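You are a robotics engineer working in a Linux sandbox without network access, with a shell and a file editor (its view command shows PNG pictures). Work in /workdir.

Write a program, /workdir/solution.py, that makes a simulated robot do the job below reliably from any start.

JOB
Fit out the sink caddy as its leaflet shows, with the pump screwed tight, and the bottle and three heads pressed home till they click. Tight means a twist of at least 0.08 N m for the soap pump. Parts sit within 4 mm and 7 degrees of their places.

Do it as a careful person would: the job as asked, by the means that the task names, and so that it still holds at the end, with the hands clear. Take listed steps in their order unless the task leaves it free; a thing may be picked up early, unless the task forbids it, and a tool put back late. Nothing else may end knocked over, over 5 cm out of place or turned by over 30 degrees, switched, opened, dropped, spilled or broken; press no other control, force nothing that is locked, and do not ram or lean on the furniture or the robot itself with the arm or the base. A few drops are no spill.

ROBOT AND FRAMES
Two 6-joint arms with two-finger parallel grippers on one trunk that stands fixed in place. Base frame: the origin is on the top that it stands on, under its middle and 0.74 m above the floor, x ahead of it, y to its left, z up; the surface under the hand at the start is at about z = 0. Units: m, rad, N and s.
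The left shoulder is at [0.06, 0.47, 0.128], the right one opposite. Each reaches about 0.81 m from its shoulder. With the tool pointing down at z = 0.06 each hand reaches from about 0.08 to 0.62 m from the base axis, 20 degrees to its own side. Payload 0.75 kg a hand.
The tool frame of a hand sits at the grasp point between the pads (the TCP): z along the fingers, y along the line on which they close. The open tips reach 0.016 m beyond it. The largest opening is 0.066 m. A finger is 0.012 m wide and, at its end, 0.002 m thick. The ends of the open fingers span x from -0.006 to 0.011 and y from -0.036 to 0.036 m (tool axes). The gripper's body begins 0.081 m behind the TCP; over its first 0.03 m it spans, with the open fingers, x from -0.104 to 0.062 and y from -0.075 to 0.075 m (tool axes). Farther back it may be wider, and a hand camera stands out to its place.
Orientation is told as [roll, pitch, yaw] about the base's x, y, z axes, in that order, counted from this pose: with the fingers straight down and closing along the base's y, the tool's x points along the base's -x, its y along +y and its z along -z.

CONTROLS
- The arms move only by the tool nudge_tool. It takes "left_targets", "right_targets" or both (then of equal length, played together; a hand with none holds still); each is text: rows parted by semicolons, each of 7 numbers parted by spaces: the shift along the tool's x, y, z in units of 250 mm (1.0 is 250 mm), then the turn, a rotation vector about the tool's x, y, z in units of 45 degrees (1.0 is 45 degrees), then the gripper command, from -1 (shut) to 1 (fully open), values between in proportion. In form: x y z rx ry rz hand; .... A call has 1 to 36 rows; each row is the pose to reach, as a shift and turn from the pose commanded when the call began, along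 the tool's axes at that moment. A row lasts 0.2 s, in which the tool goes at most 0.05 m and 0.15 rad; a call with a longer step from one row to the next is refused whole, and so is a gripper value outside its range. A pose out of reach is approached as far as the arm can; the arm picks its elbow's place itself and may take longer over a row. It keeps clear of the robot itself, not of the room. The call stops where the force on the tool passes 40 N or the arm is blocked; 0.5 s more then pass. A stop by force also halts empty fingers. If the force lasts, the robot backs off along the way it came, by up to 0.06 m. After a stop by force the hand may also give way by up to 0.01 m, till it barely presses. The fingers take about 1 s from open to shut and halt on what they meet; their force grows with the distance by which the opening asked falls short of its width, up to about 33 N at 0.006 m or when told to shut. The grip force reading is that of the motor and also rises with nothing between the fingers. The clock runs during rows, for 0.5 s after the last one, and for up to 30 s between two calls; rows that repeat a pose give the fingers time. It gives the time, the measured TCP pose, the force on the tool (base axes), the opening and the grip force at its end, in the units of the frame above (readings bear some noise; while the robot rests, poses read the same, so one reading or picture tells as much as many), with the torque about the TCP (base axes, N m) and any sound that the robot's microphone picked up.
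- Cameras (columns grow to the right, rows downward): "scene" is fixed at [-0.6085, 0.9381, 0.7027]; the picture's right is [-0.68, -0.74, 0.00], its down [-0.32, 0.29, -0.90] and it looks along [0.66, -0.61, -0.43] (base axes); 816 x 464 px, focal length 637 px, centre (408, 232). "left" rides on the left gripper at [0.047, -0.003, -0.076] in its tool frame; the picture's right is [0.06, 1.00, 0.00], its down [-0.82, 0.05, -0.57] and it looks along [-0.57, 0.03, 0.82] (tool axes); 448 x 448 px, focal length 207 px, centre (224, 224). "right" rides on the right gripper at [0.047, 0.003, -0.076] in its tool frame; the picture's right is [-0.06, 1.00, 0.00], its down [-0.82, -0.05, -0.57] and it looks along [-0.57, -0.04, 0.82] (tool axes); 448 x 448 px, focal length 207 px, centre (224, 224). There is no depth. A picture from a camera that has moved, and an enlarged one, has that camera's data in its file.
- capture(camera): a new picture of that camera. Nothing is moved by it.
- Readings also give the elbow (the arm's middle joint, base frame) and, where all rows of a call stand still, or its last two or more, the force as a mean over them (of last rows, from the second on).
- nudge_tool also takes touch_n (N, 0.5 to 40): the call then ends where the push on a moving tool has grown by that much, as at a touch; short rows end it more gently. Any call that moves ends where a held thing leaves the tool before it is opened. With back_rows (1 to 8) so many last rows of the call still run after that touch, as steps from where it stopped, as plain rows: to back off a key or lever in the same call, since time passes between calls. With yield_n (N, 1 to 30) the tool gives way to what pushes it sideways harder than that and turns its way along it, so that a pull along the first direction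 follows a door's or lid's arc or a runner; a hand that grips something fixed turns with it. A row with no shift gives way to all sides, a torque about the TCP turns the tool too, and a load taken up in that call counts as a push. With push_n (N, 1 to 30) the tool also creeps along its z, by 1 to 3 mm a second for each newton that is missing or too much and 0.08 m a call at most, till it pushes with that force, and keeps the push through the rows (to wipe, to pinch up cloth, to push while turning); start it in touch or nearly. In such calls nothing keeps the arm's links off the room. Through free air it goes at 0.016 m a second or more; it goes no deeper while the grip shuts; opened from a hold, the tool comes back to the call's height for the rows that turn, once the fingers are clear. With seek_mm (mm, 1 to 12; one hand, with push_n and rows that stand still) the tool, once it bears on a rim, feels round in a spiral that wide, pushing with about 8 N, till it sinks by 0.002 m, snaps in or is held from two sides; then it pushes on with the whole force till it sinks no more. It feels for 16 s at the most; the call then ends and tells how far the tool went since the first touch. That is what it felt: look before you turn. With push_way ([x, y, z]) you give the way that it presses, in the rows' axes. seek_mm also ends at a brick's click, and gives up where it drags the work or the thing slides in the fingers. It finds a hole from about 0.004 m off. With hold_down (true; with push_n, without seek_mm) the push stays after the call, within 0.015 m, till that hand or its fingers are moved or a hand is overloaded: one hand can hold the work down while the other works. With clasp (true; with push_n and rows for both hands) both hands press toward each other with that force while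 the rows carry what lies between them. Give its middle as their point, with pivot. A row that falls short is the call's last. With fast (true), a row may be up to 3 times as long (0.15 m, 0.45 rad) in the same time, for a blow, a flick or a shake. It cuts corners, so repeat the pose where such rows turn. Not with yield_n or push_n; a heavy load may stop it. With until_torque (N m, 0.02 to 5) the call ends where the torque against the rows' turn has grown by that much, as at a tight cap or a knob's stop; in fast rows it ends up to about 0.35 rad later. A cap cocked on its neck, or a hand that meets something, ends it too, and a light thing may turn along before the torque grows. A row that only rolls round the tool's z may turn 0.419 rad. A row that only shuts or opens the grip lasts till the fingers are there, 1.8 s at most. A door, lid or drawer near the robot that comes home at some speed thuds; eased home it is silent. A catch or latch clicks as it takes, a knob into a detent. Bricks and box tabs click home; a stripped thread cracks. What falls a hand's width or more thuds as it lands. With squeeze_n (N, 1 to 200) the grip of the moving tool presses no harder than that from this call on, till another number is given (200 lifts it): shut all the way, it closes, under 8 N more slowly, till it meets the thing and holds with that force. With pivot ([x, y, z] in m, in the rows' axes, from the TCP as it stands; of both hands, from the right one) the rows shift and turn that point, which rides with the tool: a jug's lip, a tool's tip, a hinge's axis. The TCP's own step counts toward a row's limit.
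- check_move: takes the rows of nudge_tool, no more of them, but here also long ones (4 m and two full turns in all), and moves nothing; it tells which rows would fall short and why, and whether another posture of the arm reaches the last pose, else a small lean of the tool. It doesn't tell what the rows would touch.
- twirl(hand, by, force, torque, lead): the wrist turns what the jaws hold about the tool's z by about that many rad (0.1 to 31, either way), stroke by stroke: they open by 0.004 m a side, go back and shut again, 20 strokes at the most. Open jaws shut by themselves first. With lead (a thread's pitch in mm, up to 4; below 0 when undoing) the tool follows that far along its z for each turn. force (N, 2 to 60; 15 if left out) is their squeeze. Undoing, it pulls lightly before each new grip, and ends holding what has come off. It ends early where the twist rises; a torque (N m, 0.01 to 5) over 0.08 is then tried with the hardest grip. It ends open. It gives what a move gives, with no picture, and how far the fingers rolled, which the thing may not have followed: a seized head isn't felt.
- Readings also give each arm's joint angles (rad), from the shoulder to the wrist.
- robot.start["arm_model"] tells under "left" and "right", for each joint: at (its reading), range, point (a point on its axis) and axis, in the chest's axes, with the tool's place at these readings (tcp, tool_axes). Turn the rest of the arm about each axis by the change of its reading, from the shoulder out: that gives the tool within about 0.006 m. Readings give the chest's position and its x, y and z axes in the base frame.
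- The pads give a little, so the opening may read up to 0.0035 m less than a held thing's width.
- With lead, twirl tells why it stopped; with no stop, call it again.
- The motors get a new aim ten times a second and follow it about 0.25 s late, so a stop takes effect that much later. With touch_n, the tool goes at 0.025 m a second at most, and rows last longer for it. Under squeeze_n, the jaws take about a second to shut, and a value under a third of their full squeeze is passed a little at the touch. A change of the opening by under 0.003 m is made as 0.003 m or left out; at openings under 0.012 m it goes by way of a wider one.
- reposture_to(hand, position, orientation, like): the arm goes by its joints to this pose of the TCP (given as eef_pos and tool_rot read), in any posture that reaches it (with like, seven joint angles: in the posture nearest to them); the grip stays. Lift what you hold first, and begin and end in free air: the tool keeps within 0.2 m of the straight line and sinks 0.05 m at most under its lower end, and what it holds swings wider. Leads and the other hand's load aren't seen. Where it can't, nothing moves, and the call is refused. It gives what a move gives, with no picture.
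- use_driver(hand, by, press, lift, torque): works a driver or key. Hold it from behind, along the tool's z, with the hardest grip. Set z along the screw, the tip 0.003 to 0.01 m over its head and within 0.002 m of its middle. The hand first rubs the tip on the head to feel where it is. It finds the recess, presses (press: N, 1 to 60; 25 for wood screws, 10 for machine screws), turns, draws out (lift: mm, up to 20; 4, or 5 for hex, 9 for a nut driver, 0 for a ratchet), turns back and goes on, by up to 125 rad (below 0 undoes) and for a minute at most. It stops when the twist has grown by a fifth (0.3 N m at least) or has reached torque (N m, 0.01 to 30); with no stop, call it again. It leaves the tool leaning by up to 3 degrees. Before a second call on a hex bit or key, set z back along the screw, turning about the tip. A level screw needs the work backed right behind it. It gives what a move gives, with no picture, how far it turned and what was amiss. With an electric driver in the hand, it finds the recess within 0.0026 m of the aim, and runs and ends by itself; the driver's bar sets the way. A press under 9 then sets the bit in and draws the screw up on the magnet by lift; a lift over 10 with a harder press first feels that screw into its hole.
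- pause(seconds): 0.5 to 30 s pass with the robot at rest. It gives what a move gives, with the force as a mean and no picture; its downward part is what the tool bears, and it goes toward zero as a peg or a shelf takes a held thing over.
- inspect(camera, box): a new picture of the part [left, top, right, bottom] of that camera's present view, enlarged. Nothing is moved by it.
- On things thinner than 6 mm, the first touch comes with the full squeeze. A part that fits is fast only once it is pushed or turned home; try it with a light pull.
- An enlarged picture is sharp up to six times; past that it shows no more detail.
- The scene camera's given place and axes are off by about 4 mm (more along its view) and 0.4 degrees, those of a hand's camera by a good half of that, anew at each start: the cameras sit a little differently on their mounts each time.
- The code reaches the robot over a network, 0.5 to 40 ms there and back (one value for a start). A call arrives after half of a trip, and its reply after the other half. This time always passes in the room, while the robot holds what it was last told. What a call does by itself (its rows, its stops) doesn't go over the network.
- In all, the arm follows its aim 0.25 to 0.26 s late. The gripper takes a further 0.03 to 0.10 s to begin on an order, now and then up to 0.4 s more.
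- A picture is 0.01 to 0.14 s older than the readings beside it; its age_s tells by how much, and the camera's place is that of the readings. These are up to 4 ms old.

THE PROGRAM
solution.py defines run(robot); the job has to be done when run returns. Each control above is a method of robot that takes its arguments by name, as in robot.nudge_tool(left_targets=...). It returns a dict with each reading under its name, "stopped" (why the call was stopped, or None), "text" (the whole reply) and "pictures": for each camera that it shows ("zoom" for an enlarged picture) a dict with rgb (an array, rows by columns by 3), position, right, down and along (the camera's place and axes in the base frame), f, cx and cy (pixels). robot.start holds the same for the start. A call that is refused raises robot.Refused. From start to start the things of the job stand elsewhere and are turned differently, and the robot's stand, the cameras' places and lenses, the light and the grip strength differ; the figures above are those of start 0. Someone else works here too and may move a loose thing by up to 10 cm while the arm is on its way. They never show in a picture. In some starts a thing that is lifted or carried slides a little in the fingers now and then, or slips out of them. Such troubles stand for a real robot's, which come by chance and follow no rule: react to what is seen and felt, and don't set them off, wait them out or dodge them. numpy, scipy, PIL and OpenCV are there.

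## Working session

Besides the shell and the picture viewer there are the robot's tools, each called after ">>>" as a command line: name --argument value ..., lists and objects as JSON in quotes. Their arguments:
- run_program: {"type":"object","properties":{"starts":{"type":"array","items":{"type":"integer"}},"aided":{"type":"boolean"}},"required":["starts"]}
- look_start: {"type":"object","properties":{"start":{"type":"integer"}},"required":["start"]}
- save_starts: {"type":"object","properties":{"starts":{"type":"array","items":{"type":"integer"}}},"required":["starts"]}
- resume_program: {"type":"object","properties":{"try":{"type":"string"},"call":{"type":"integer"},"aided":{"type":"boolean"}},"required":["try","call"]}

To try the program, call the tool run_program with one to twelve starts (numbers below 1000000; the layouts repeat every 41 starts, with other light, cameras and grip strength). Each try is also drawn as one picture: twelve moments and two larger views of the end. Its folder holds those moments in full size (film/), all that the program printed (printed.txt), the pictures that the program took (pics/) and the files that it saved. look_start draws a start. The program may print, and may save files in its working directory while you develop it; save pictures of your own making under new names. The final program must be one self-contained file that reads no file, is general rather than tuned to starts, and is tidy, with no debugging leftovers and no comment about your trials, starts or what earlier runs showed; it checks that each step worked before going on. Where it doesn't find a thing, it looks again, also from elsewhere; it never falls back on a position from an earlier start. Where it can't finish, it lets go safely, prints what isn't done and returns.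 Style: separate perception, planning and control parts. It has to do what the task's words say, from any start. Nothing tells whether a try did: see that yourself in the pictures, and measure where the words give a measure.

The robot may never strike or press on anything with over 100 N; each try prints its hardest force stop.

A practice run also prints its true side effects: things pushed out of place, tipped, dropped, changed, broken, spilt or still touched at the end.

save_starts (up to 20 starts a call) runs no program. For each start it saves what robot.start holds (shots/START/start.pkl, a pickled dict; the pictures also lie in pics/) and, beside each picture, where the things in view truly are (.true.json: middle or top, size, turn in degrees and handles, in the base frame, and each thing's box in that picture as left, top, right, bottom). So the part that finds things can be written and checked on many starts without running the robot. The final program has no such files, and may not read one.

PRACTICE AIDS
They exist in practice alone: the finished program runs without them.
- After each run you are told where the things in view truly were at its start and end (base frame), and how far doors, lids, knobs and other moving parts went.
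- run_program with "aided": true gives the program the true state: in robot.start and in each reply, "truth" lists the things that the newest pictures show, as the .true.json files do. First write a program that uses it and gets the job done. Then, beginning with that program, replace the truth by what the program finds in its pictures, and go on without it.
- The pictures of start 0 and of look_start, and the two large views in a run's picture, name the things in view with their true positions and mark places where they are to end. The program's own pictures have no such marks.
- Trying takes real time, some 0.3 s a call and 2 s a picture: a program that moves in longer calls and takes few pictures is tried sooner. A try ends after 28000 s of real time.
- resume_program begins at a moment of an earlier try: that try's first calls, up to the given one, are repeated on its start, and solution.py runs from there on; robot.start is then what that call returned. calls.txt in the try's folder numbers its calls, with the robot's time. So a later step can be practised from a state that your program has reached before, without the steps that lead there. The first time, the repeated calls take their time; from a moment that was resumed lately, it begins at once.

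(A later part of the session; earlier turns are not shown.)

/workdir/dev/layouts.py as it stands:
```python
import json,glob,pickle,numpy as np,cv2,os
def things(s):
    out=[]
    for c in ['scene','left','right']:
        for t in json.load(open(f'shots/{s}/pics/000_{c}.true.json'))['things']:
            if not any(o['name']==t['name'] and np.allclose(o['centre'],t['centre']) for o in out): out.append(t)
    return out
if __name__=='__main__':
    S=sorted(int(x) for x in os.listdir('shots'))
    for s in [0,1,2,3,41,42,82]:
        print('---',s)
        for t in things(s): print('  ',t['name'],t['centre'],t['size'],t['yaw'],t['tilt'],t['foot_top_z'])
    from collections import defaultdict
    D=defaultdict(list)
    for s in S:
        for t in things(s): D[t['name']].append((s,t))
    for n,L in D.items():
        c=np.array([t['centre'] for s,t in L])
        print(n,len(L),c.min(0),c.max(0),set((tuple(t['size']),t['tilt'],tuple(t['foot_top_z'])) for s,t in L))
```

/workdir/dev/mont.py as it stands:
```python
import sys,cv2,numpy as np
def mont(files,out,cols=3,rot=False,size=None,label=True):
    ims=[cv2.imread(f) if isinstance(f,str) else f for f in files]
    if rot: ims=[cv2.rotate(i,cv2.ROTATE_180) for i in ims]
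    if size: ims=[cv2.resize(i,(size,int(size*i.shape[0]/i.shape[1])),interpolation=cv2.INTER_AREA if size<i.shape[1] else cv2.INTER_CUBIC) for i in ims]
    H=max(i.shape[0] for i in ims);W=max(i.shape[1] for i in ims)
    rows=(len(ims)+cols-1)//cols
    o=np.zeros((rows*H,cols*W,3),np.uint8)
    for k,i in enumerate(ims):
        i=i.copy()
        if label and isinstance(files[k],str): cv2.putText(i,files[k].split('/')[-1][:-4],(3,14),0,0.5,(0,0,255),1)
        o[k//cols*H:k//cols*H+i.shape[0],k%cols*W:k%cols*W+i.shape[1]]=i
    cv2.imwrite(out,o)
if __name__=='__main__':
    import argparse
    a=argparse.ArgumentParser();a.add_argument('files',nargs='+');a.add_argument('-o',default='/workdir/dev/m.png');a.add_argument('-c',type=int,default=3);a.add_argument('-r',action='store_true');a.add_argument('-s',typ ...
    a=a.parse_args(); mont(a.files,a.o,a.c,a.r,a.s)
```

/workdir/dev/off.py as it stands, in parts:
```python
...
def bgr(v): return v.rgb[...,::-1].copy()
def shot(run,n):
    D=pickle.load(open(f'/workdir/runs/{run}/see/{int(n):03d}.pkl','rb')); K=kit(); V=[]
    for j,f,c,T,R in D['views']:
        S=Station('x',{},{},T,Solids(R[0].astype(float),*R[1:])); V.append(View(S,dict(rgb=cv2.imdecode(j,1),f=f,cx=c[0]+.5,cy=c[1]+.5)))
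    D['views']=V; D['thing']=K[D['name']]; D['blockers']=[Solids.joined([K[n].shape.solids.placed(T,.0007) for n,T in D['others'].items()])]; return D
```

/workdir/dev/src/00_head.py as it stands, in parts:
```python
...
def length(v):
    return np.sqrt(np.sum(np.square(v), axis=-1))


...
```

```bash
cd /workdir && cat dev/src/55_regrasp.py dev/src/80_explore.py
```

```text
# ======================================================================================
# Planning: which hand takes a part how, and where it changes its grip on the way
# ======================================================================================

REGRASP_COST = 1.2


@dataclass
class Stance:
    """A hand's pose at a part that rests at `place`; upward tells the way in and out (see Kinematics.backed)."""
    side: str
    hold: Hold
    tool: np.ndarray
    place: np.ndarray
    upward: float
    cost: float


class Stances:
    """The best stance for each of some places and each of some (side, hold) options."""

    def __init__(self, spaces, options, places, symmetries, lift, lean_cost):
        self.options, self.places = options, np.array(places)
        self.cost = np.full((len(places), len(options)), np.inf)
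        self.choices = {}
        for k, (side, hold) in enumerate(options):
            turned = self.places[:, None] @ symmetries
            costs, upward = rate_stances(spaces[side], hold, turned @ hold.tool, lift, lean_cost)
            best = np.arange(len(places)), costs.argmin(1)
            self.cost[:, k] = costs[best] + hold.cost
            self.choices[k] = turned[best], upward[best]

    def stance(self, place, option):
        (side, hold), (turned, upward) = self.options[option], self.choices[option]
        return Stance(side, hold, turned[place] @ hold.tool, turned[place], upward[place], self.cost[place, option])


def rate_stances(space, hold, tools, lift, lean_cost):
    """The cost of each tool pose (infinite where it won't do) and the best way in to it."""
    size, tools = tools.shape[:-2], tools.reshape(-1, 4, 4)
    cost, upward = np.full(len(tools), np.inf), np.zeros(len(tools))
    space = space.with_gap(hold.gap)
    left = np.flatnonzero((tools[:, 2, 2] < -0.3) & (np.abs(tools[:, 2, 1]) < 0.55))
    q, room = space.arm.solve(tools[left])
    room = np.minimum(room, space.arm.solve(raised(tools[left], lift))[1])
    good = room > 0.03
    good[good] = space.allows(q[good], 1.5 * MM)
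    left, q, room = left[good], q[good], room[good]
    plain = lean_cost * np.arccos(np.minimum(-tools[left, 2, 2], 1)) ** 2 + 2 * np.maximum(0.25 - room, 0) \
        + 0.5 * ~space.allows(q, 3.5 * MM) + 0.2 * ~space.allows(q, 8 * MM) \
        + 0.06 * q[:, 3] ** 2 + 0.15 * np.maximum(q[:, 1], 0) ** 2 + 2 * np.abs(tools[left, 2, 1]) \
        + 1.2 * np.maximum(0.75 - q[:, 2] + space.arm.crook, 0)
    for way in (0.0, 0.5, 1.0):
        good = np.isinf(cost[left])
        for distance, margin in ((HOVER, 5 * MM), (45 * MM, 2 * MM), (20 * MM, 1.5 * MM)):
            there, room = space.arm.solve(space.arm.backed(tools[left[good]], distance, way))
            good[good] = (room > 0.02) & (np.abs(there - q[good]).max(1) < 1.0) & space.allows(there, margin)
        cost[left[good]], upward[left[good]] = plain[good] + 0.4 * way, way
    return cost.reshape(size), upward.reshape(size)


def open_spots(terrain):
    """Spots of open table, the roomiest and most central first."""
    spots = np.array([(x, y, 0) for x in np.arange(0.1, 0.52, 0.035) for y in np.arange(-0.42, 0.43, 0.035)])
    room = sum(terrain.height(spots, margin) < 3 * MM for margin in (44 * MM, 60 * MM, 80 * MM))
    chosen = []
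    for k in np.argsort(np.abs(spots[:, 1]) + np.abs(spots[:, 0] - 0.25) - room):
        if room[k] and all(length(spots[k] - other) > 0.09 for other in chosen):
            chosen.append(spots[k])
    return chosen


def free_places(terrain, kind):
    """Poses in which a part may be set down on open table."""
    places, chosen = [], open_spots(terrain)
    for rest in kind.rests[:kind.stable]:
        rest = shift(*-apply(rest, kind.shape.centre)[:2]) @ rest
        yaws = np.arange(0, 360 / kind.repeats(rest), 30) * DEG
        places += [shift(*spot) @ spin(2, yaw) @ rest for spot in chosen[:16] for yaw in yaws]
    places = np.array(places).reshape(-1, 4, 4)
    return places[terrain.clears(raised(places, 20 * MM), skin_of(kind.shape, 14 * MM), 15 * MM)] if len(places) else places


def hands_apart(first, second):
    """Whether two holds on the same part leave room for both hands."""
    solids = Solids.joined([PALM.solids.placed(first.tool, 14 * MM)]
                           + [FINGER.solids.placed(T, 4 * MM) for T in finger_poses(first.tool, first.gap)])
    points = np.vstack([hand_points(round(second.gap, 3), 6 * MM), skin_of(PALM, 14 * MM)])
    return solids.distance(apply(second.tool, points)).min() > 0


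class Route:
    """Plans a part's way to its seat. spaces: the room for each arm without the part itself."""

    def __init__(self, spaces, part, seat, shunned):
        self.spaces, self.part, self.kind, self.shunned = spaces, part, part.kind, shunned
        self.options = [(side, hold) for side in SIDES for hold in self.kind.holds]
        self.seat = seat

    @cached_property
    def finishes(self):
        return self.at_seat(self.options)

    def at_seat(self, options):
        return Stances(self.spaces, options, [self.seat], self.kind.symmetries, self.part.entry - 2 * MM, 0.8)

    def penalty(self, purpose, options):
        return np.array([self.shunned.get((purpose, side, hold), 0.0) for side, hold in options])

    @cached_property
    def starts(self):
        return Stances(self.spaces, self.options, [self.part.pose], self.kind.symmetries, self.part.depth, 0.25)

    def blocked(self):
        return not np.isfinite(self.starts.cost).any()

    def from_rest(self):
        """The stance in which to pick the part up where it is now."""
        costs = self.starts.cost[0] + self.penalty("pick", self.options)
        return self.starts.stance(0, self.onward(self.options, costs, self.finishes)[0])

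    def aside(self, options, costs):
        """Which of the options is best for setting the part down on open table, and the stance there."""
        usable = np.flatnonzero(np.isfinite(costs))
        cost, index, _, stance = self.by_table([options[k] for k in usable], costs[usable])
        if not np.isfinite(cost):
            raise Trouble(f"there is no room for the {self.part.name}")
        return usable[index], stance()

    def from_hand(self, side, hold):
        """Where to take the part that is held thus: ("seat", stance), ("table", stance) or
        ("hand", (giver's stance, taker's stance))."""
        options = [(side, hold)]
        return self.onward(options, np.zeros(1), self.at_seat(options))[1:]

    def for_turning(self):
        """A stance from straight above from which the hand can turn the seated part all round."""
        hold = min(self.kind.holds, key=lambda hold: hold.tool[2, 2])
        hold = Hold(shift(z=3 * MM) @ hold.tool, hold.width)
        place = shift(*self.part.pose[:2, 3], self.seat[2, 3] + 5 * MM)
        stances = Stances(self.spaces, [(side, hold) for side in SIDES], [place], self.kind.symmetries, 0.0, 0.0)
        costs = stances.cost[0] + self.penalty("turn", stances.options)
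        for k, side in enumerate(SIDES):
            space = self.spaces[side].with_gap(OPEN)
            costs[k] += 5 * np.mean(~space.allows(space.arm.solve(place @ self.kind.symmetries @ hold.tool)[0], 2 * MM))
        LOG("   turning", costs)  #DEV
        if not np.isfinite(costs.min()):
            raise Trouble(f"no hand can reach the {self.part.name} from above")
        return stances.stance(0, np.argmin(costs))

    def roll_span(self, side, q):
        """Between which rolls of the wrist, on either side of the present one, the hand is free."""
        rolls = np.linspace(-2.8, 2.8, 57)
        free = self.spaces[side].with_gap(OPEN).allows(np.c_[np.tile(q[:5], (len(rolls), 1)), rolls], 2 * MM)
        blocked = rolls[~free]
        low, high = blocked[blocked < q[5]].max(initial=-2.9) + 0.1, blocked[blocked >= q[5]].min(initial=2.9) - 0.1
        if high - low < 0.5:
            raise Trouble(f"there is no room to turn the {self.part.name}")
        return low, high

    def in_place(self, purpose, holds):
        """The best stance, with one of these holds, at the part that stands in its parent."""
        options = [(side, hold) for side in SIDES for hold in holds]
        stances = Stances(self.spaces, options, [self.part.pose], self.kind.symmetries, 0.0, 0.8)
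        costs = stances.cost[0] + self.penalty(purpose, options)
        if not np.isfinite(costs.min()):
            raise Trouble(f"no hand can get at the {self.part.name} again")
        return stances.stance(0, np.argmin(costs))

    def onward(self, options, costs, finishes):
        """The best of the options that have these costs so far, and its next destination."""
        direct = costs + finishes.cost[0] + self.penalty("seat", options)
        first = int(np.argmin(direct))
        plans = [(direct[first], first, "seat", lambda: finishes.stance(0, first))]
        usable = np.flatnonzero(np.isfinite(costs))
        if len(usable) and direct[first] > costs.min() + REGRASP_COST + self.finishes.cost.min():
            change = self.by_table if self.kind.stable else self.by_hand
            cost, index, purpose, stance = change([options[k] for k in usable], costs[usable])
            plans.append((cost, usable[index], purpose, stance))
        cost, index, purpose, stance = min(plans, key=lambda plan: plan[0])
        if not np.isfinite(cost):
            raise Trouble(f"no way was found to bring the {self.part.name} to its place")
        LOG("   route", self.part.name, purpose, round(cost, 2))  #DEV
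        return index, purpose, stance()

    def remaining(self):
        return self.finishes.cost[0] + self.penalty("seat", self.options)

    @cached_property
    def places(self):
        return free_places(self.spaces["left"].terrain, self.kind)

    def on_table(self, options):
        return Stances(self.spaces, options, self.places, self.kind.symmetries, 8 * MM, 0.25)

    def by_table(self, options, costs):
        if not len(self.places):
            return np.inf, 0, "table", None
        first = self.on_table(options)
        so_far = costs + first.cost + self.penalty("table", options) + REGRASP_COST
        last = np.flatnonzero(np.isfinite(self.remaining()))
        ahead = (self.on_table([self.options[k] for k in last]).cost + self.remaining()[last]).min(1, initial=np.inf)
        if (so_far + ahead[:, None]).min() > costs.min() + 2 * REGRASP_COST + 2.0:
            steps = self.on_table(self.options).cost
            for _ in range(2):
                in_hand = (steps + ahead[:, None]).min(0) + REGRASP_COST
                ahead = np.minimum(ahead, (steps + in_hand).min(1))
        place, index = np.unravel_index(np.argmin(so_far + ahead[:, None]), so_far.shape)
        return so_far[place, index] + ahead[place], index, "table", lambda: first.stance(place, index)

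    def by_hand(self, options, costs):
        places = np.array([shift(x, y, z) @ spin(2, yaw * DEG) @ spin(0, lean * DEG)
                           for x, y, z in ((0.26, 0, 0.17), (0.2, 0, 0.21), (0.32, 0, 0.22))
                           for yaw in range(0, 360, 30) for lean in (-25, 0, 25)])
        unturned, remaining = np.eye(4)[None], self.remaining()
        takers = [(side, Hold(S @ hold.tool, hold.width), cost) for (side, hold), cost in zip(self.options, remaining)
                  for S in self.kind.symmetries if np.isfinite(cost)]
        giving = Stances(self.spaces, options, places, unturned, 0.0, 0.2)
        taking = Stances(self.spaces, [taker[:2] for taker in takers], places, unturned, 0.0, 0.2)
        total = (costs + giving.cost)[:, :, None] + (taking.cost + [taker[2] for taker in takers])[:, None] + REGRASP_COST
        for (i, (side, hold)), (j, (other, taken, _)) in itertools.product(enumerate(options), enumerate(takers)):
            if np.isfinite(total[:, i, j]).any() and (side == other or not hands_apart(hold, taken)):
                total[:, i, j] = np.inf
        for flat in np.argsort(total, axis=None)[:200]:
            place, i, j = np.unravel_index(flat, total.shape)
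            pair = giving.stance(place, i), taking.stance(place, j)
            if np.isfinite(total[place, i, j]) and not pair[0].upward + pair[1].upward:
                arms = [self.spaces[s.side].arm for s in pair]
                gaps = ball_gaps(*(arm_balls(arm, arm.solve(s.tool)[0]) for arm, s in zip(arms, pair)))
                if min(gaps[:8].min(), gaps[:, :8].min()) > 0.03:
                    return total[place, i, j], i, "hand", lambda: pair
        return np.inf, 0, "hand", None


# ======================================================================================
# Control: moving about and looking
# ======================================================================================

class Explorer:
    """Moves the arms through free space and keeps the model of the table up to date."""

    def __init__(self, robot):
        self.rig, self.world = Rig(robot), World()
        self.hands = list(self.rig.hands.values())
        self.surveys = 0
        self.remap()

    def carrier(self):
        return next((hand for hand in self.hands if hand.load), None)

    def loads(self, *without):
        return [hand.load.part.shape.solids.placed(hand.tool @ hand.load.pose, 0.7 * MM)
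                for hand in self.hands if hand.load and hand.load.part not in without]

    def blockers(self, *without):
        return self.world.solids(*without) + self.loads(*without)

    def terrain_with(self, *layouts):
        """The terrain of the layouts (thing: pose or None) taken together."""
        placed = [(POLE, np.eye(4))] + [(FOOT_GUARD, hand.arm.base) for hand in self.hands]
        placed += [(thing.shape, T) for layout in layouts for thing, T in layout.items() if T is not None]
        return Terrain(placed, self.world.edges)

    def remap(self):
        self.terrain = self.terrain_with(self.world.layout())

    def space(self, hand):
        other = self.rig.other(hand)
        load = hand.load and (hand.load.part.shape, hand.load.pose)
        return Space(hand.arm, self.terrain, arm_balls(other.arm, other.q), max(hand.gap, 0), load)

    def go(self, hand, q):
        if hand.adrift:
            self.rig.set_aim(hand, hand.q - hand.arm.droop(hand.q)[0])
        if travel(q - hand.q) > 0.03:
            self.rig.follow(hand, self.space(hand).path(hand.q, q))

    def go_to(self, hand, T):
        self.go(hand, hand.arm.reach(T[None])[0])

    def reached(self, hand, q):
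        """Like go, for a posture that can be done without."""
        try:
            self.go(hand, q)
        except Trouble as trouble:
            LOG("   not reached:", trouble)  #DEV
            return False
        return True

    def rise(self):
        for hand in self.hands:
            self.rig.set_aim(hand, lifted(hand.q, 0.03))
            self.rig.follow(hand, densely([hand.q, lifted(hand.q, 0.25)], 0.02))
        for hand in self.hands:
            self.go(hand, PARKED)

    def survey(self, hand, variant):
        """Overviews of this arm's half of the table: per station a plain and two enlarged ones."""
        sign = 1 if hand.side == "left" else -1
        found = []
        for x, y in ((0.1, 0.42), (0.31, 0.42), (0.52, 0.42), (0.52, 0.14), (0.31, 0.14), (0.1, 0.14)):
            point = np.array([x + 0.05 * np.sin(2 * variant), sign * (y - 0.1 * np.sin(variant)), 0.02])
            q, cameras = viewpoints(self.space(hand), point, (0.36, 0.42), np.array([0, 12, 24, 34]) * DEG)
            cost = 0.15 * travel(q - hand.q) + angle_between(cameras[:, :3, 3] - point, UP) \
                + 2 * np.abs(cameras[:, variant % 2, 0])
            if len(q) and self.reached(hand, q[np.argmin(cost)]):
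                station = self.rig.station(hand.side)
                station.robot = Solids.joined([station.robot, *self.loads()])
                found.append([self.rig.picture(station, box) for box in (None, (0, 0, 236, 236), (212, 0, 448, 236))])
        self.go(hand, PARKED)
        return found

    def study_caddy(self, hand, caddy, sightings, taken):
        """Views the caddy in widely different postures; returns its pose after calibrating."""
        arms = {h.side: h.arm for h in self.hands}
        top = apply(caddy, RIM * UP)
        q, cameras = viewpoints(self.space(hand), top, (0.22, 0.32, 0.44), np.array([0, 20, 38, 50]) * DEG)
        worth = (0.6 + 0.4 * np.abs(cameras[:, :3, 0] @ caddy[:3, 0])) / length(cameras[:, :3, 3] - top) ** 0.3
        chosen = [q[np.argmax(worth)]]
        while len(chosen) < 11:
            chosen.append(q[np.argmax(travel(q[:, None] - chosen).min(1) * worth)])
        while chosen:
            index = np.argmin(travel(np.array(chosen) - hand.q)) if len(chosen) < 11 else 0
            if not self.reached(hand, chosen.pop(index)):
                continue
            station = self.rig.station(hand.side)
            known = sum(s.side == hand.side for s in sightings) >= 2
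            outline = apply(caddy, CADDY.points * [1.1, 1.3, 1])
            views = [self.rig.close_up(station, outline) if known else self.rig.picture(station)]
            KEPT.append(views)  #DEV
            taken.append(views)
            sighting = locate_on_caddy(views, caddy, known)
            if sighting:
                sightings.append(sighting)
                caddy = calibrate(arms, sightings, caddy)[0]
        self.go(hand, PARKED)
        return caddy

    def overviews(self):
        """Overviews of the whole table, from other viewpoints each time."""
        self.surveys += 1
        return [views for hand in self.hands for views in self.survey(hand, self.surveys - 1)]

    def get_bearings(self):
        """Finds the caddy and calibrates both arms. Returns the overviews."""
        for _ in range(4):
            overviews = self.overviews()
            caddy = find_caddy(overviews)
            if caddy is None:
                continue
            sightings, taken = [], list(overviews)
            for hand in self.hands:
                caddy = self.study_caddy(hand, caddy, sightings, taken)
            for reaches in ([5, 3, 2, 1.5], [2.5, 1.5, 1.2]):
                for views in taken:
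                    self.rig.locate(views[0].station)
                sightings = [s for s in (sight_caddy(views, caddy, np.array(reaches) * MM) for views in taken) if s]
                caddy, misses = calibrate({h.side: h.arm for h in self.hands}, sightings, caddy)
            LOG("calibration", [sum(s.side == side for s in sightings) for side in SIDES], misses.round(1))  #DEV
            if all(sum(s.side == side and miss < 7 for s, miss in zip(sightings, misses)) >= 8 for side in SIDES):
                for views in overviews:
                    self.rig.locate(views[0].station)
                self.world.caddy.pose = caddy
                return overviews
            for hand in self.hands:
                hand.arm.set_errors(np.zeros(18))
        raise Trouble("the caddy was not found")

    def take_stock(self, overviews):
        """Updates the model from these overviews, and from further ones if something is missing."""
        held = [hand.load.part for hand in self.hands if hand.load]
        missing = self.world.take_stock(overviews, held)
        dump(self.rig, overviews, "st%d.pkl" % self.surveys, caddy=self.world.caddy.pose)  #DEV
        self.remap()
        if missing:
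            self.world.take_stock(overviews + self.overviews(), held)
            self.remap()
```

```bash
cd /workdir && cat dev/devtools.py dev/off.py dev/x13.py dev/see.py dev/t30.py dev/lg.sh dev/build.py; cat dev/src/10_shapes.py; ls runs | tail -30; df -h . | tail -1
```

```text
# ---- dev only ----
import pickle, time, os, sys, glob, json
np.set_printoptions(suppress=True, precision=2, linewidth=200)


class Log:
    def __init__(s, robot):
        s.robot = robot; s.start = robot.start; s.Refused = robot.Refused; s.n = 0; s.log = []; s.keep('start', {}, robot.start, 0)

    def keep(s, name, kw, r, dt):
        r = dict(r); r['pictures'] = {c: {k: v for k, v in p.items() if k != 'rgb'} for c, p in r.get('pictures', {}).items()}
        s.log.append((s.n, name, kw, r, dt))

    def __getattr__(s, name):
        def f(**kw):
            t = time.time(); r = getattr(s.robot, name)(**kw); s.n += 1; s.keep(name, kw, r, time.time() - t); return r
        return f

    def save(s):
        pickle.dump(s.log, open('log.pkl', 'wb'))


def overlay(view, items, scale=2, blockers=(), robot=False, crop=None):
    im = cv2.resize(view.rgb[..., ::-1], None, fx=scale, fy=scale, interpolation=cv2.INTER_CUBIC)
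    for k, (shape, T) in enumerate(items):
        pts = apply(T, shape.outline(T, view.eye, max(1 * MM, 5 / scale * view.pixel_size(T[:3, 3])))[0])
        if not len(pts): continue
        seen = view.shows(pts, blockers) if not robot else np.ones(len(pts), bool)
        for u, s in zip(view.project(pts)[0], seen):
            if view.holds(u, 0): cv2.circle(im, tuple(((u + .5) * scale * 16 - 8).astype(int)), 14, (0, 0, 255) if s else (255, 128, 0), -1, cv2.LINE_AA, 4)
    return im


REC = []; KEPT = []


def dump(rig, groups, name='st.pkl', **extra):
    st = [(v[0].station.camera, v[0].station.joints, v[0].station.gaps, [(w.rgb, w.focal, w.centre) for w in v]) for v in groups]
    pickle.dump((st, REC, rig.robot.start, dict(errors={s: h.arm.errors for s, h in rig.hands.items()}, **extra)), open(name, 'wb'))


def true_poses(TT, colours=None):
    """poses of the kit from a truth list (dev only)"""
    P = {}; pads = 0; divs = 0
    for t in TT:
        n = t['name']; c = np.array(t['centre']); Y = spin(2, t['yaw'] * DEG)
        name = {'sink caddy': 'caddy', 'packing block': 'block', 'caddy leaflet': 'leaflet', 'dish soap bottle': 'bottle', 'soap pump': 'pump', 'pump head': 'pump head', 'dish brush handle': 'dish handle', 'cup brush handle': 'cup handle', 'dish brush head': 'dish head', 'cup brush head': 'cup head'}.get(n)
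        if n == 'washing-up pad': name = ('blue', 'yellow', 'red')[pads] + ' pad'; pads += 1
        if n == 'caddy divider': name = ('first', 'second')[divs] + ' divider'; divs += 1
        K = KINDS[name.split()[-1] if name.endswith(('pad', 'divider')) else name]
        R = Y @ (spin(2, TRUE_TURN.get(name.split()[-1] if 'pad' in name else name, 0) * DEG) @ (lying(0) if t['tilt'] > 45 else np.eye(4)))
        R[:3, 3] = c - apply(R, K.shape.centre); P[name] = R
    return P


TRUE_TURN = {'pump': 180, 'bottle': 0, 'cup head': 180}


SHOTS = [0]


def LOG(*a):
    with open('log.txt', 'a') as f: print(*a, file=f)


def SHOW(name, guess, views, ex):
    SHOTS[0] += 1; d = twist_between(guess.first, guess.frame)
    LOG('  [%d] %s sup %.2f seen %.0f moved %s mm %s deg' % (SHOTS[0], name, guess.support, guess.seen * 1e3, (d[:3] * 1e3).round(1), (d[3:] / DEG).round(1)))
    os.makedirs('see', exist_ok=True); W = ex.world; flat = lambda S: (S.planes.astype('f4'), S.sizes, S.centres, S.radii)
    thing = next(t for t in W.things.values() if name.startswith(t.name) and not name.startswith(t.name + " head"))
    pickle.dump(dict(name=thing.name, scale=np.ptp(guess.shape.points, axis=0) / np.ptp(thing.shape.points, axis=0), first=guess.first @ shift(*-guess.pivot), pose=guess.pose, prior=guess.prior, pivot=guess.pivot,
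                     views=[(cv2.imencode('.jpg', v.rgb, [1, 97])[1], v.focal, v.centre, v.station.pose, flat(v.station.robot)) for v in views],
                     others={t.name: t.pose for t in W.present(thing)}, tools=[h.tool for h in ex.hands]), open('see/%03d.pkl' % SHOTS[0], 'wb'))


def SNAP(ex, hand, tag):
    SHOTS[0] += 1; os.makedirs('see', exist_ok=True); LOG('  [%d] snap %s' % (SHOTS[0], tag))
    p = apply(hand.tool, 0.03 * UP) + 0.07 * np.vstack([np.eye(3), -np.eye(3)])
    cv2.imwrite('see/%03d.jpg' % SHOTS[0], np.vstack([cv2.resize(ex.rig.close_up(ex.rig.station('scene'), p).rgb[..., ::-1], (788, 448)), np.pad(ex.rig.picture(ex.rig.station(hand.side)).rgb[..., ::-1], ((0, 0), (0, 340), (0, 0)))]))


class Counted:
    def __init__(s, robot, n=0, start=None):
        s.robot = robot; s.start = start or robot.start; s.Refused = robot.Refused; s.n = n; s.sounds = []; s.last = robot.start; s.keys = set(s.start) | {'text', 'stopped', 'left_mean force', 'right_mean force'}

    def __getattr__(s, name):
        def f(**kw):
            s.n += 1; r = getattr(s.robot, name)(**kw)
            if 'left_eef_pos' in r: s.last = r
            new = {k: v for k, v in r.items() if k not in s.keys and not any(w in k for w in ('truth', 'times;', 'allow a turn', 'taken', 'so far'))}
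            if 'heard' in r: s.sounds.append(r['heard'])
            if r['stopped'] or new: LOG('   call', s.n, name, r['stopped'], new)
            return r
        return f


def checkpoint(ex, tag):
    R = ex.rig.robot; W = ex.world
    S = dict(n=R.n, latches=ex.rig.latches, start=R.start, edges=W.edges, surveys=ex.surveys, things={n: (t.pose, t.rider_of and t.rider_of.name, t.packed, t.fitted, t.fast) for n, t in W.things.items()},
             hands={h.side: (h.arm.errors, h.q, h.gap, h.aim, h.opening, h.adrift, h.load and (h.load.part.name, (h.load.hold.tool, h.load.hold.width), h.load.pose, h.load.gap)) for h in ex.hands})
    pickle.dump(S, open('cp_%d.pkl' % R.n, 'wb')); LOG('CHECKPOINT', tag, R.n, 't', R.last['t'], 'cpu %.0f' % time.process_time())


def restore(robot, cls):
    """dev/resume.txt holds the checkpoint file to go on from"""
    if robot.start['t'] < 1: return cls(Counted(robot)), False
    S = pickle.load(open('/workdir/' + open('/workdir/dev/resume.txt').read().strip(), 'rb')); ex = cls(Counted(robot, S['n'], S['start'])); load_state(ex, S); return ex, True


def load_state(ex, S):
    W = ex.world; W.edges = S['edges']; ex.surveys = S.get('surveys', 1)
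    for n, (T, r, *more) in S['things'].items():
        t = W.things[n]; t.pose = T; t.rider_of = r and W.things[r]
        if more: t.packed, t.fitted, t.fast = (more + [False])[:3]
        else: t.fitted = bool(t.parent) and t.rider_of is t.parent
    for h in ex.hands:
        e, h.q, h.gap, h.aim, h.opening, h.adrift, l = S['hands'][h.side]; h.arm.set_errors(e)
        h.load = l and Load(W.things[l[0]], next((k for k in W.things[l[0]].kind.holds if np.allclose(k.tool, l[1][0])), Hold(*l[1])), l[2], l[3])
    ex.rig.latches = S.get("latches", sum(p.fast for p in W.parts if p.fastening == "click")); ex.remap()


def MOVE(hand, reply):
    with open('moves.pkl', 'ab') as f: pickle.dump((hand.side, hand.aim, hand.q, hand.arm.droop(hand.q), hand.arm.jacobian(hand.q).T @ np.r_[hand.force, reply[hand.side + '_wrist_torque']], hand.force, bool(hand.load)), f)


def run(robot):
    cv2.setNumThreads(1); job, resumed = restore(robot, Job)
    if resumed: job.prepare = lambda: None
    job.work()
    print(*job.rig.robot.sounds)
    LOG('END', job.rig.robot.n, job.rig.robot.last['t'], 'cpu %.0f' % time.process_time())
import sys; sys.path.insert(0,'/workdir/dev')
from sol import *
from mont import mont
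from layouts import things
class Fake:
    Refused=Exception
    def __init__(s,start): s.start=start
def load(run,name='st'):
    st,rec,start,X=pickle.load(open(f'{run}/{name}.pkl','rb')); rig=Rig(Fake(start)); out=[]
    for s,e in X['errors'].items(): rig.hands[s].arm.set_errors(e)
    for cam,j,g,vs in st:
        S=Station(cam,j,g); rig.locate(S)
        out.append((S,[View(S,dict(rgb=r,f=f,cx=c[0]+.5,cy=c[1]+.5)) for r,f,c in vs]))
    X['rec']=rec; return rig,out,X
def truth(run): return things(int(run.rstrip('/').split('start')[1])%41)
def bgr(v): return v.rgb[...,::-1].copy()
def shot(run,n):
    D=pickle.load(open(f'/workdir/runs/{run}/see/{int(n):03d}.pkl','rb')); K=kit(); V=[]
    for j,f,c,T,R in D['views']:
        S=Station('x',{},{},T,Solids(R[0].astype(float),*R[1:])); V.append(View(S,dict(rgb=cv2.imdecode(j,1),f=f,cx=c[0]+.5,cy=c[1]+.5)))
    D['views']=V; D['thing']=K[D['name']]; D['blockers']=[Solids.joined([K[n].shape.solids.placed(T,.0007) for n,T in D['others'].items()])]; return D
def TRUTH(job, tag, side='right'):
    r = job.rig.robot.capture(camera='scene'); h = job.rig.hands[side]
    LOG('TRUTH', tag, [(t['centre'], t['yaw'], t['tilt']) for t in r['truth'] if t['name'] in ('dish soap bottle', 'soap pump')], h.tool[:3, 3] * 1e3, h.force, 'latches', job.rig.latches)


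def run(robot):
    job, _ = restore(robot, Job); W = job.world; rig = job.rig; rig.latches = 0
    pump = W.things['pump']; bottle = W.things['bottle']; TRUTH(job, 'start')
    st = job.attempt('x', job.route(bottle).in_place('reseat', bottle.kind.holds))
    hand = job.approach(bottle, st)
    rig.grip(hand, 0); T = hand.tool; TRUTH(job, 'gripped', hand.side)
    for top in (0, 8):
        for h in (top / 2, top): rig.ease(hand, raised(T, h * MM), 2)
        TRUTH(job, 'pull', hand.side)
        for h in (top / 2, 0, 0): rig.ease(hand, raised(T, h * MM), 1)
        for f in (5, 10, 14, 18, 22, 26):
            T1 = raised(T, hand.tool[2, 3] - T[2, 3]); rig.bear(hand, T1, bottle.pose[:3, 3], np.tile(-f * UP, (4, 1))); LOG('  press', f, hand.tool[:3, 3] * 1e3, hand.force)
        rig.bear(hand, T1, T1[:3, 3], np.tile(-1 * UP, (4, 1))); TRUTH(job, 'down', hand.side)
        if rig.latches: break
    rig.grip(hand, 0.066); TRUTH(job, 'opened', hand.side)
from off import *
# usage: see.py RUN 12 13c ... [-f first pose] ; writes dev/m.png
a=sys.argv[1:]; run=glob.glob('/workdir/runs/%03d_start*%s'%(int(a[0].split('_')[0]),a[0].split('_')[1] if '_' in a[0] else ''))
run=[r for r in run if '_' not in a[0] or r.endswith('start'+a[0].split('_')[1])][0].split('/')[-1]; ims=[]; first='-f' in a
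for x in a[1:]:
    if x[0]=='-': continue
    n=int(x.rstrip('abcd')); k='abcd'.index(x[-1]) if x[-1] in 'abcd' else 0
    if os.path.exists(f'/workdir/runs/{run}/see/{n:03d}.jpg'): ims.append(cv2.imread(f'/workdir/runs/{run}/see/{n:03d}.jpg')); continue
    D=shot(run,n); im=overlay(D['views'][k],[(D['thing'].shape.scaled(D['scale']) if np.abs(D.get('scale',np.ones(3))-1).max()>.01 else D['thing'].shape,D['first' if first else 'pose'])],2,D['blockers']); cv2.putText(im,x,(5,30),0,1,(0,0,255),2); ims.append(im)
mont(ims,'/workdir/dev/m.png',min(len(ims),3 if len(ims)>4 else 2),size=450 if len(ims)>4 else 560)
from off import *
run=sys.argv[1]; rig,out,X=load('/workdir/runs/'+run, sys.argv[2] if len(sys.argv)>2 else 'st1')
W=World(); W.caddy.pose=X['caddy']
import sol
sol.LOG=lambda *a: print(*a)
W.take_stock([v for s,v in out],[])
for t in W.present(): print(t.name,apply(t.pose,t.shape.centre)*1e3, np.degrees(np.arctan2(t.pose[1,0],t.pose[0,0])).round())
name=sys.argv[3] if len(sys.argv)>3 else 'block'
t=W.things[name]; V=[w for s,v in out for w in v[1:] if w.holds(w.project(t.pose[:3,3])[0],0)]
ims=[overlay(v,[(x.shape,x.pose) for x in W.present()],1) for v in V[:8]]
while len(ims)%4: ims.append(ims[0]*0)
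cv2.imwrite('/workdir/dev/m.png',np.vstack([np.hstack(ims[i:i+4]) for i in range(0,len(ims),4)]))
#!/bin/bash
# lg.sh RUN_START [from-pattern] [lines]
f=$(ls -d /workdir/runs/$(printf %03d $((10#${1%_*})))_start${1#*_})/log.txt
cut -c1-150 $f | grep -v "confirm\|caddy sup\|check_move None" | sed -n "/${2:-.}/,\$p" | head -${3:-150}
import glob,sys,re
def source(final=False,extra=(),upto='99'):
    out=[]
    for f in [f for f in sorted(glob.glob('/workdir/dev/src/*.py')) if f.split('/')[-1][:2]<=upto]+list(extra):
        for l in open(f):
            if final and l.rstrip().endswith('#DEV'): continue
            out.append(l)
    return ''.join(out)
if __name__=='__main__':
    a=sys.argv[1:]
    if a==['final']: s=source(True)
    else: s=source(False,['/workdir/dev/devtools.py']+a)
    open('/workdir/solution.py','w').write(s); open('/workdir/dev/sol.py','w').write(source(False,['/workdir/dev/devtools.py']))
    compile(s,'solution.py','exec'); print(len(s.splitlines()),'lines')


# ======================================================================================
# The things of the job and the robot's own shape. A part's z is up when it is fitted.
# ======================================================================================

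RIM, FLOOR, OPEN = 42 * MM, 10, 66 * MM
NARROWEST = (-0.56, 0.56)
BOTTLE_X, SLOT_X, PAD_X, HOLE_X = -113, (-39.5, -4.5), (-57, -22, 13), (62, 118)


def pad_well():
    """The rim of the pads' well with the notches for the dividers."""
    line = ring(42, 50, 30, 3, count=16) + [-22, 0, 0]
    notches = np.array([[x + dx, y, 42] for x in SLOT_X[::-1]
                        for dx, y in ((2.3, 30), (2.3, 35), (-2.3, 35), (-2.3, 30))])
    return np.vstack([line[:4], notches, line[4:12], notches[::-1] * [1, -1, 1], line[12:]])


def handle(top):
    return Shape([loft((0, 9.8), (2.2, 12.85), (40.4, 12.85), (56, 8.4)), loft((56, 8.4), (top - 24, 8.4)),
                  loft((top - 24, 8.4), (top - 12, 10.95)), loft((top - 12, 5.4), (top - 3, 5.4), (top, 3.5))])


CADDY = Shape([loft((0, 150, 44, 12), (42, 150, 44, 12))],
              [ring(42, 27.5, 27.5, 3, count=16) + [BOTTLE_X, 0, 0], pad_well()]
              + [ring(42, 13.5) + [x, 0, 0] for x in HOLE_X])
BLOCK = Shape([loft((0, 75, 44, 6), (24, 75, 44, 6)), loft((24, 20), (68, 20), at=shift(50))],
              [ring(68, 4.5) + [50, 0, 0]])
LEAFLET = Shape([corners(*[(x, y, z) for x in (-210, 210) for y, z in ((-96, 2), (-93, 0), (49, 265), (52, 263))]),
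                 box((-210, 210), (-93, 96), (0, 2))])
DIVIDER = Shape([rounded(0, 56, 1.9, 34.4, 1.5, 1.5)])
BOTTLE = Shape([rounded(0, 81.8, 26.8, 26.8, 5, 5), loft((81.8, 11.9), (96, 11.9))], [ring(96, 9)])
PUMP = Shape([loft((0, 1), (3, 3), (62, 3)), loft((62, 17), (82, 17)), loft((82, 8), (92, 8)),
              loft((92, 4.6), (101, 4.6), (104, 2.5))])
PUMP_HEAD = Shape([loft((0, 12.9), (20.7, 12.9)), rounded(12, 19.5, 15, 4.9, 1.2, 1.2, at=shift(24.8))])
DISH_HANDLE, CUP_HANDLE = handle(107), handle(127)
DISH_HEAD = Shape([loft((0, 15.1), (20.6, 15.1)), loft((20.6, 20.7), (25.6, 20.7)),
                   loft((25.6, 18.6), (42.1, 20.8), (42.7, 20.64), (43.14, 20.2), (43.3, 19.6))])
CUP_HEAD = Shape([loft((0, 15), (17, 15)), loft((17, 17), (20.5, 20), (54, 20), (60, 14))])
PAD = Shape([rounded(-12.4, 12.4, 42.3, 27.6, 6.5, 6, at=shift(z=42.5) @ spin(1, np.pi / 2))])

FINGER = Shape([corners((-6, 0, 16.5), (6, 0, 16.5), (-6, 2, 16.5), (6, 2, 16.5), *[
    (x, y, z) for x, z in ((-25, -54), (27, -48), (-19, -70), (19, -70)) for y in (8, 26)])])
PALM = Shape([box((-19, 19), (-75, 75), (-95, -70)), box((-35, 25), (-20, 20), (-135, -95)),
              box((-30, 25), (-36, 36), (-200, -135)), box((38, 63), (-12, 12), (-91, -67)),
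              box((-112, -35), (-23, 23), (-138, -95))])
038_start23
038_start3
039_start1
040_start1
041_start1
042_start1
043_start1
044_start23
045_start23
046_start23
047_start23
048_start23
049_start23
050_start23
051_start23
052_start23
053_start23
054_start23
055_start23
056_start1
056_start2
056_start22
056_start3
056_start4
056_start5
056_start6
056_start7
057_start4
058_start4
059_start4
/dev/vda        252G  6.4G   75G   8% /
```

```bash
cd /workdir && rm -f dev/m.png; python3 dev/build.py; grep -n "pad" runs/056_start5/log.txt | head -40; python3 dev/see.py 56_5 129 130 131 132
```

```text
2804 lines
10:   seek blue pad [159.6  301.08  12.4 ]
11:   seek yellow pad [383.28 345.35  12.4 ]
12:   seek red pad [ 206.16 -106.62   12.4 ]
158:   confirm blue pad 0.61 0.82 0.61
159:   confirm yellow pad 0.78 0.84 0.68
160:   confirm red pad 0.89 0.54 0.65
171:   confirm blue pad 0.65 2.03 0.61
172:   confirm yellow pad 0.8 1.86 0.67
173:   confirm red pad 0.84 1.89 0.64
304:   confirm blue pad 0.54 0.73 0.55
305:   confirm yellow pad 0.83 0.77 0.66
306:   confirm red pad 0.81 0.82 0.62
499:CHECKPOINT blue pad 906 t 1253.2 cpu 87
500:   route blue pad table 2.0
502:  [130] blue pad sup 0.87 seen 302 moved [-6.8 -1.6 -0. ] mm [0.  0.  0.7] deg
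504:  [131] blue pad sup 0.83 seen 264 moved [-0.9  0.  -0. ] mm [-0.   0.  -0.4] deg
507:TROUBLE 923 the fingers did not get hold of the blue pad
511:   confirm blue pad 0.45 0.92 0.54
512:   confirm yellow pad 0.94 0.66 0.65
513:   confirm red pad 0.69 0.98 0.66
514:   seek blue pad [158.91 302.81  12.41]
515:CHECKPOINT blue pad 986 t 1346.8 cpu 92
516:   route blue pad table 2.0
518:  [132] blue pad sup 0.96 seen 280 moved [-1.9  0.4  0. ] mm [ 0.  -0.   0.2] deg
520:  [133] blue pad sup 0.89 seen 284 moved [ 0.5 -0.4  0. ] mm [-0.   0.  -0.2] deg
523:  [134] blue pad in the hand sup 0.95 seen 216 moved [-0.4 -0.7 -3.3] mm [ 1.3  1.3 -0.2] deg
525:   route blue pad table 1.69
527:  [135] blue pad in the hand sup 0.92 seen 206 moved [-1.  -0.3 -0.1] mm [ 1.6 -4.3  0.6] deg
529:  [136] blue pad sup 0.99 seen 278 moved [ 0.9 -2.8  0. ] mm [-0.   0.  -1.5] deg
530:   route blue pad seat 0.17
532:  [137] blue pad sup 0.99 seen 302 moved [ 2.9  1.8 -0. ] mm [ 0. -0.  0.] deg
534:  [138] blue pad sup 0.98 seen 294 moved [0.2 0.2 0. ] mm [ 0.  0. -0.] deg
537:  [139] blue pad in the hand sup 0.98 seen 268 moved [ 1.   0.5 -0.8] mm [ 0.1  0.6 -0.1] deg
539:   route blue pad seat 0.11
541:  [140] blue pad in the hand sup 0.95 seen 272 moved [-0.2 -0.7 -6. ] mm [-2.5  0.6  0. ] deg
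544:  [143] blue pad sup 0.86 seen 930 moved [-0.1  0.1 -0.8] mm [-0.2  0.3  3.4] deg
565:  [147] blue pad sup 0.85 seen 677 moved [-0.2  0.7  0.7] mm [2.7 0.3 2.1] deg
568:CHECKPOINT yellow pad 1082 t 1484.8 cpu 99
569:   route yellow pad table 2.14
571:  [148] yellow pad sup 0.76 seen 204 moved [2.  2.8 0. ] mm [ 0.  -0.  -1.4] deg
```

View /workdir/dev/m.png

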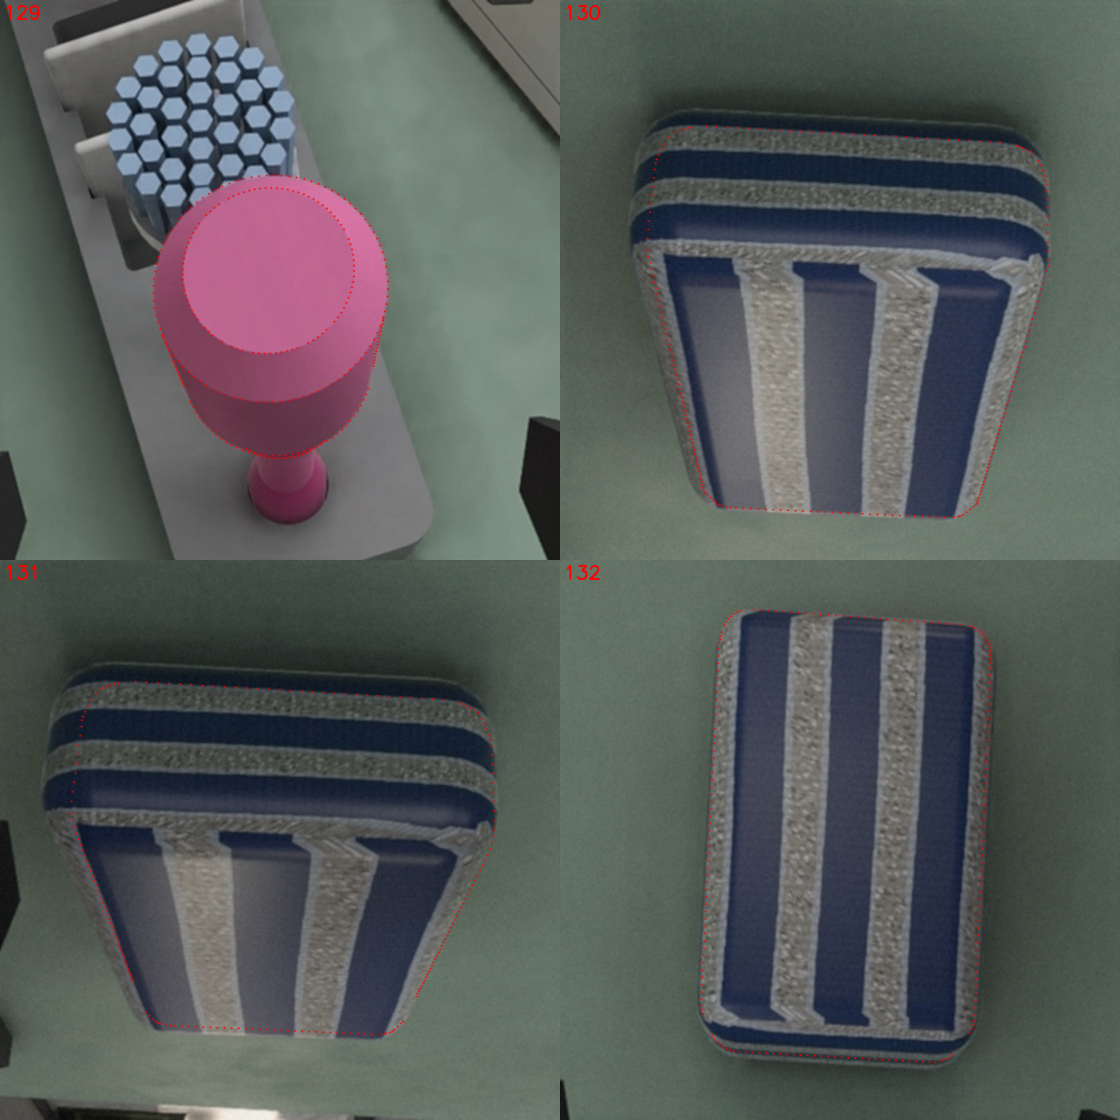

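```bash
cd /workdir/dev && rm -f m.png && sed -n 1,300p src/00_head.py | grep -n "class Shape" -A95 | head -130; cat > t31.py <<'E'
from off import *
def unlike(view):
    red, green, blue = np.moveaxis(np.log(cv2.GaussianBlur(view.rgb.astype(np.float32), (0, 0), 1.0) + 8), -1, 0)
    colour = np.dstack([red - green, blue - green])
    table = (2 * green - red - blue > 0.15) & (np.abs(red - blue) < 0.3) & (green > 4)
    colour -= np.median(colour[table], 0) if table.mean() > 0.04 else np.float32([-0.16, -0.08])
    return length(colour)
ims=[]
for run,n in [('056_start5',130),('056_start5',132),('056_start5',140),('056_start5',148),('056_start5',143),('056_start2',150)]:
    D=shot(run,n); v=D['views'][0]; d=unlike(v); print(D['name'])
    ims+= [bgr(v), cv2.cvtColor((np.clip(d/0.2,0,1)*255).astype('u1'),cv2.COLOR_GRAY2BGR)]
mont(ims,'/workdir/dev/m.png',4,size=330)
E
python3 t31.py
```

```text
206:class Shape:
207-    """A rigid thing: convex pieces, and closed lines (marks) on its upward faces."""
208-
209-    def __init__(self, pieces, marks=()):
210-        self.pieces, self.marks = pieces, marks
211-
212-    @cached_property
213-    def clouds(self):
214-        return [piece(16) * MM for piece in self.pieces]
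215-
216-    @cached_property
217-    def solids(self):
218-        return Solids.around(self.clouds)
219-
220-    @cached_property
221-    def points(self):
222-        return np.vstack(self.clouds)
223-
224-    @cached_property
225-    def centre(self):
226-        return (self.points.min(0) + self.points.max(0)) / 2
227-
228-    @cached_property
229-    def radius(self):
230-        return length(self.points - self.centre).max()
231-
232-    def skin(self, spacing):
233-        """Points about this far apart all over the surface, and the normals there."""
234-        points, normals = [], []
235-        for cloud in self.clouds:
236-            hull = ConvexHull(cloud)
237-            for triangle, plane in zip(cloud[hull.simplices], hull.equations):
238-                steps = int(length(triangle - np.roll(triangle, 1, 0)).max() / spacing * 1.5) + 1
239-                i, j = np.triu_indices(steps + 1)
240-                points.append(np.c_[i, j - i, steps - j] / steps @ triangle)
241-                normals.append(np.tile(plane[:3], (len(i), 1)))
242-        points, normals = np.vstack(points), np.vstack(normals)
243-        outside = self.solids.distance(points + 0.3 * MM * normals).min(1) > 0
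244-        points, normals = points[outside], normals[outside]
245-        order = np.argsort(-length(points - self.centre))
246-        keep = order[np.unique(np.round(points[order] / spacing), axis=0, return_index=True)[1]]
247-        return points[keep], normals[keep]
248-
249-    @cached_property
250-    def edges(self):
251-        """Samples on all edges: point, direction, the normals of both faces, sharpness and the
252-        spacing up to which the sample is used. Any leading part is an even choice."""
253-        fine = [piece(48) * MM for piece in self.pieces]
254-        solids = Solids.around(fine)
255-        lines = []
256-        for k, cloud in enumerate(fine):
257-            hull = ConvexHull(cloud)
258-            normals = hull.equations[:, :3]
259-            face, corner = np.nonzero(hull.neighbors > np.arange(len(normals))[:, None])
260-            other = hull.neighbors[face, corner]
261-            bend = angle_between(normals[face], normals[other])
262-            ends = [cloud[hull.simplices[face, (corner + i) % 3]] for i in (1, 2)]
263-            lines.append(np.c_[ends[0], ends[1], normals[face], normals[other], bend > 40 * DEG,
264-                               np.full(len(bend), k)][bend > DEG])
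265-        for mark in self.marks:
266-            rest = np.tile([0, 0, 1, 0, 0, 1, 1, -1], (len(mark), 1))
267-            lines.append(np.c_[mark * MM, np.roll(mark, -1, 0) * MM, rest])
268-        lines = np.vstack(lines)
269-        span = length(lines[:, 3:6] - lines[:, :3])
270-        counts = np.ceil(span / (1.5 * MM)).astype(int)
271-        index = np.repeat(np.arange(len(lines)), counts)
272-        share = np.concatenate([(np.arange(n) + 0.5) / n for n in counts])
273-        lines = lines[index]
274-        run = lines[:, 3:6] - lines[:, :3]
275-        points = lines[:, :3] + share[:, None] * run
276-        buried = (solids.distance(points) < 0.05 * MM) & (np.arange(len(fine)) != lines[:, 13:])
277-        spacing = (span / counts)[index] / ((np.arange(len(index)) * 0.618034 + 0.3) % 1 + 1e-6)
278-        order = np.argsort(-spacing)
279-        order = order[~buried.any(1)[order] | (lines[order, 13] < 0)]
280-        return (points[order], unit(run[order]), lines[order, 6:9], lines[order, 9:12],
281-                lines[order, 12] > 0, spacing[order])
282-
283-    @cached_property
284-    def core(self):
285-        return self.solids.placed(np.eye(4), -0.25 * MM)
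286-
287-    def outline(self, T, eye, spacing):
288-        """Points and directions (own frame) of the edges that show from eye when it stands at T."""
289-        eye = apply(inverse(T), eye)
290-        count = np.searchsorted(-self.edges[5], -spacing)
291-        points, ways, first, second, sharp, _ = (a[:count] for a in self.edges)
292-        sight = eye - points
293-        front, back = np.sum(first * sight, 1) > 0, np.sum(second * sight, 1) > 0
294-        keep = np.flatnonzero((front != back) | (sharp & front))
295-        keep = keep[np.abs(np.sum(unit(sight[keep]) * ways[keep], 1)) < 0.93]
296-        keep = keep[~self.core.hide(points[keep], eye)]
297-        return points[keep], ways[keep]
298-
299-    def scaled(self, factors):
300-        return Shape([lambda count, piece=piece: piece(count) * factors for piece in self.pieces])
blue pad
blue pad
blue pad
yellow pad
blue pad
cup handle
```

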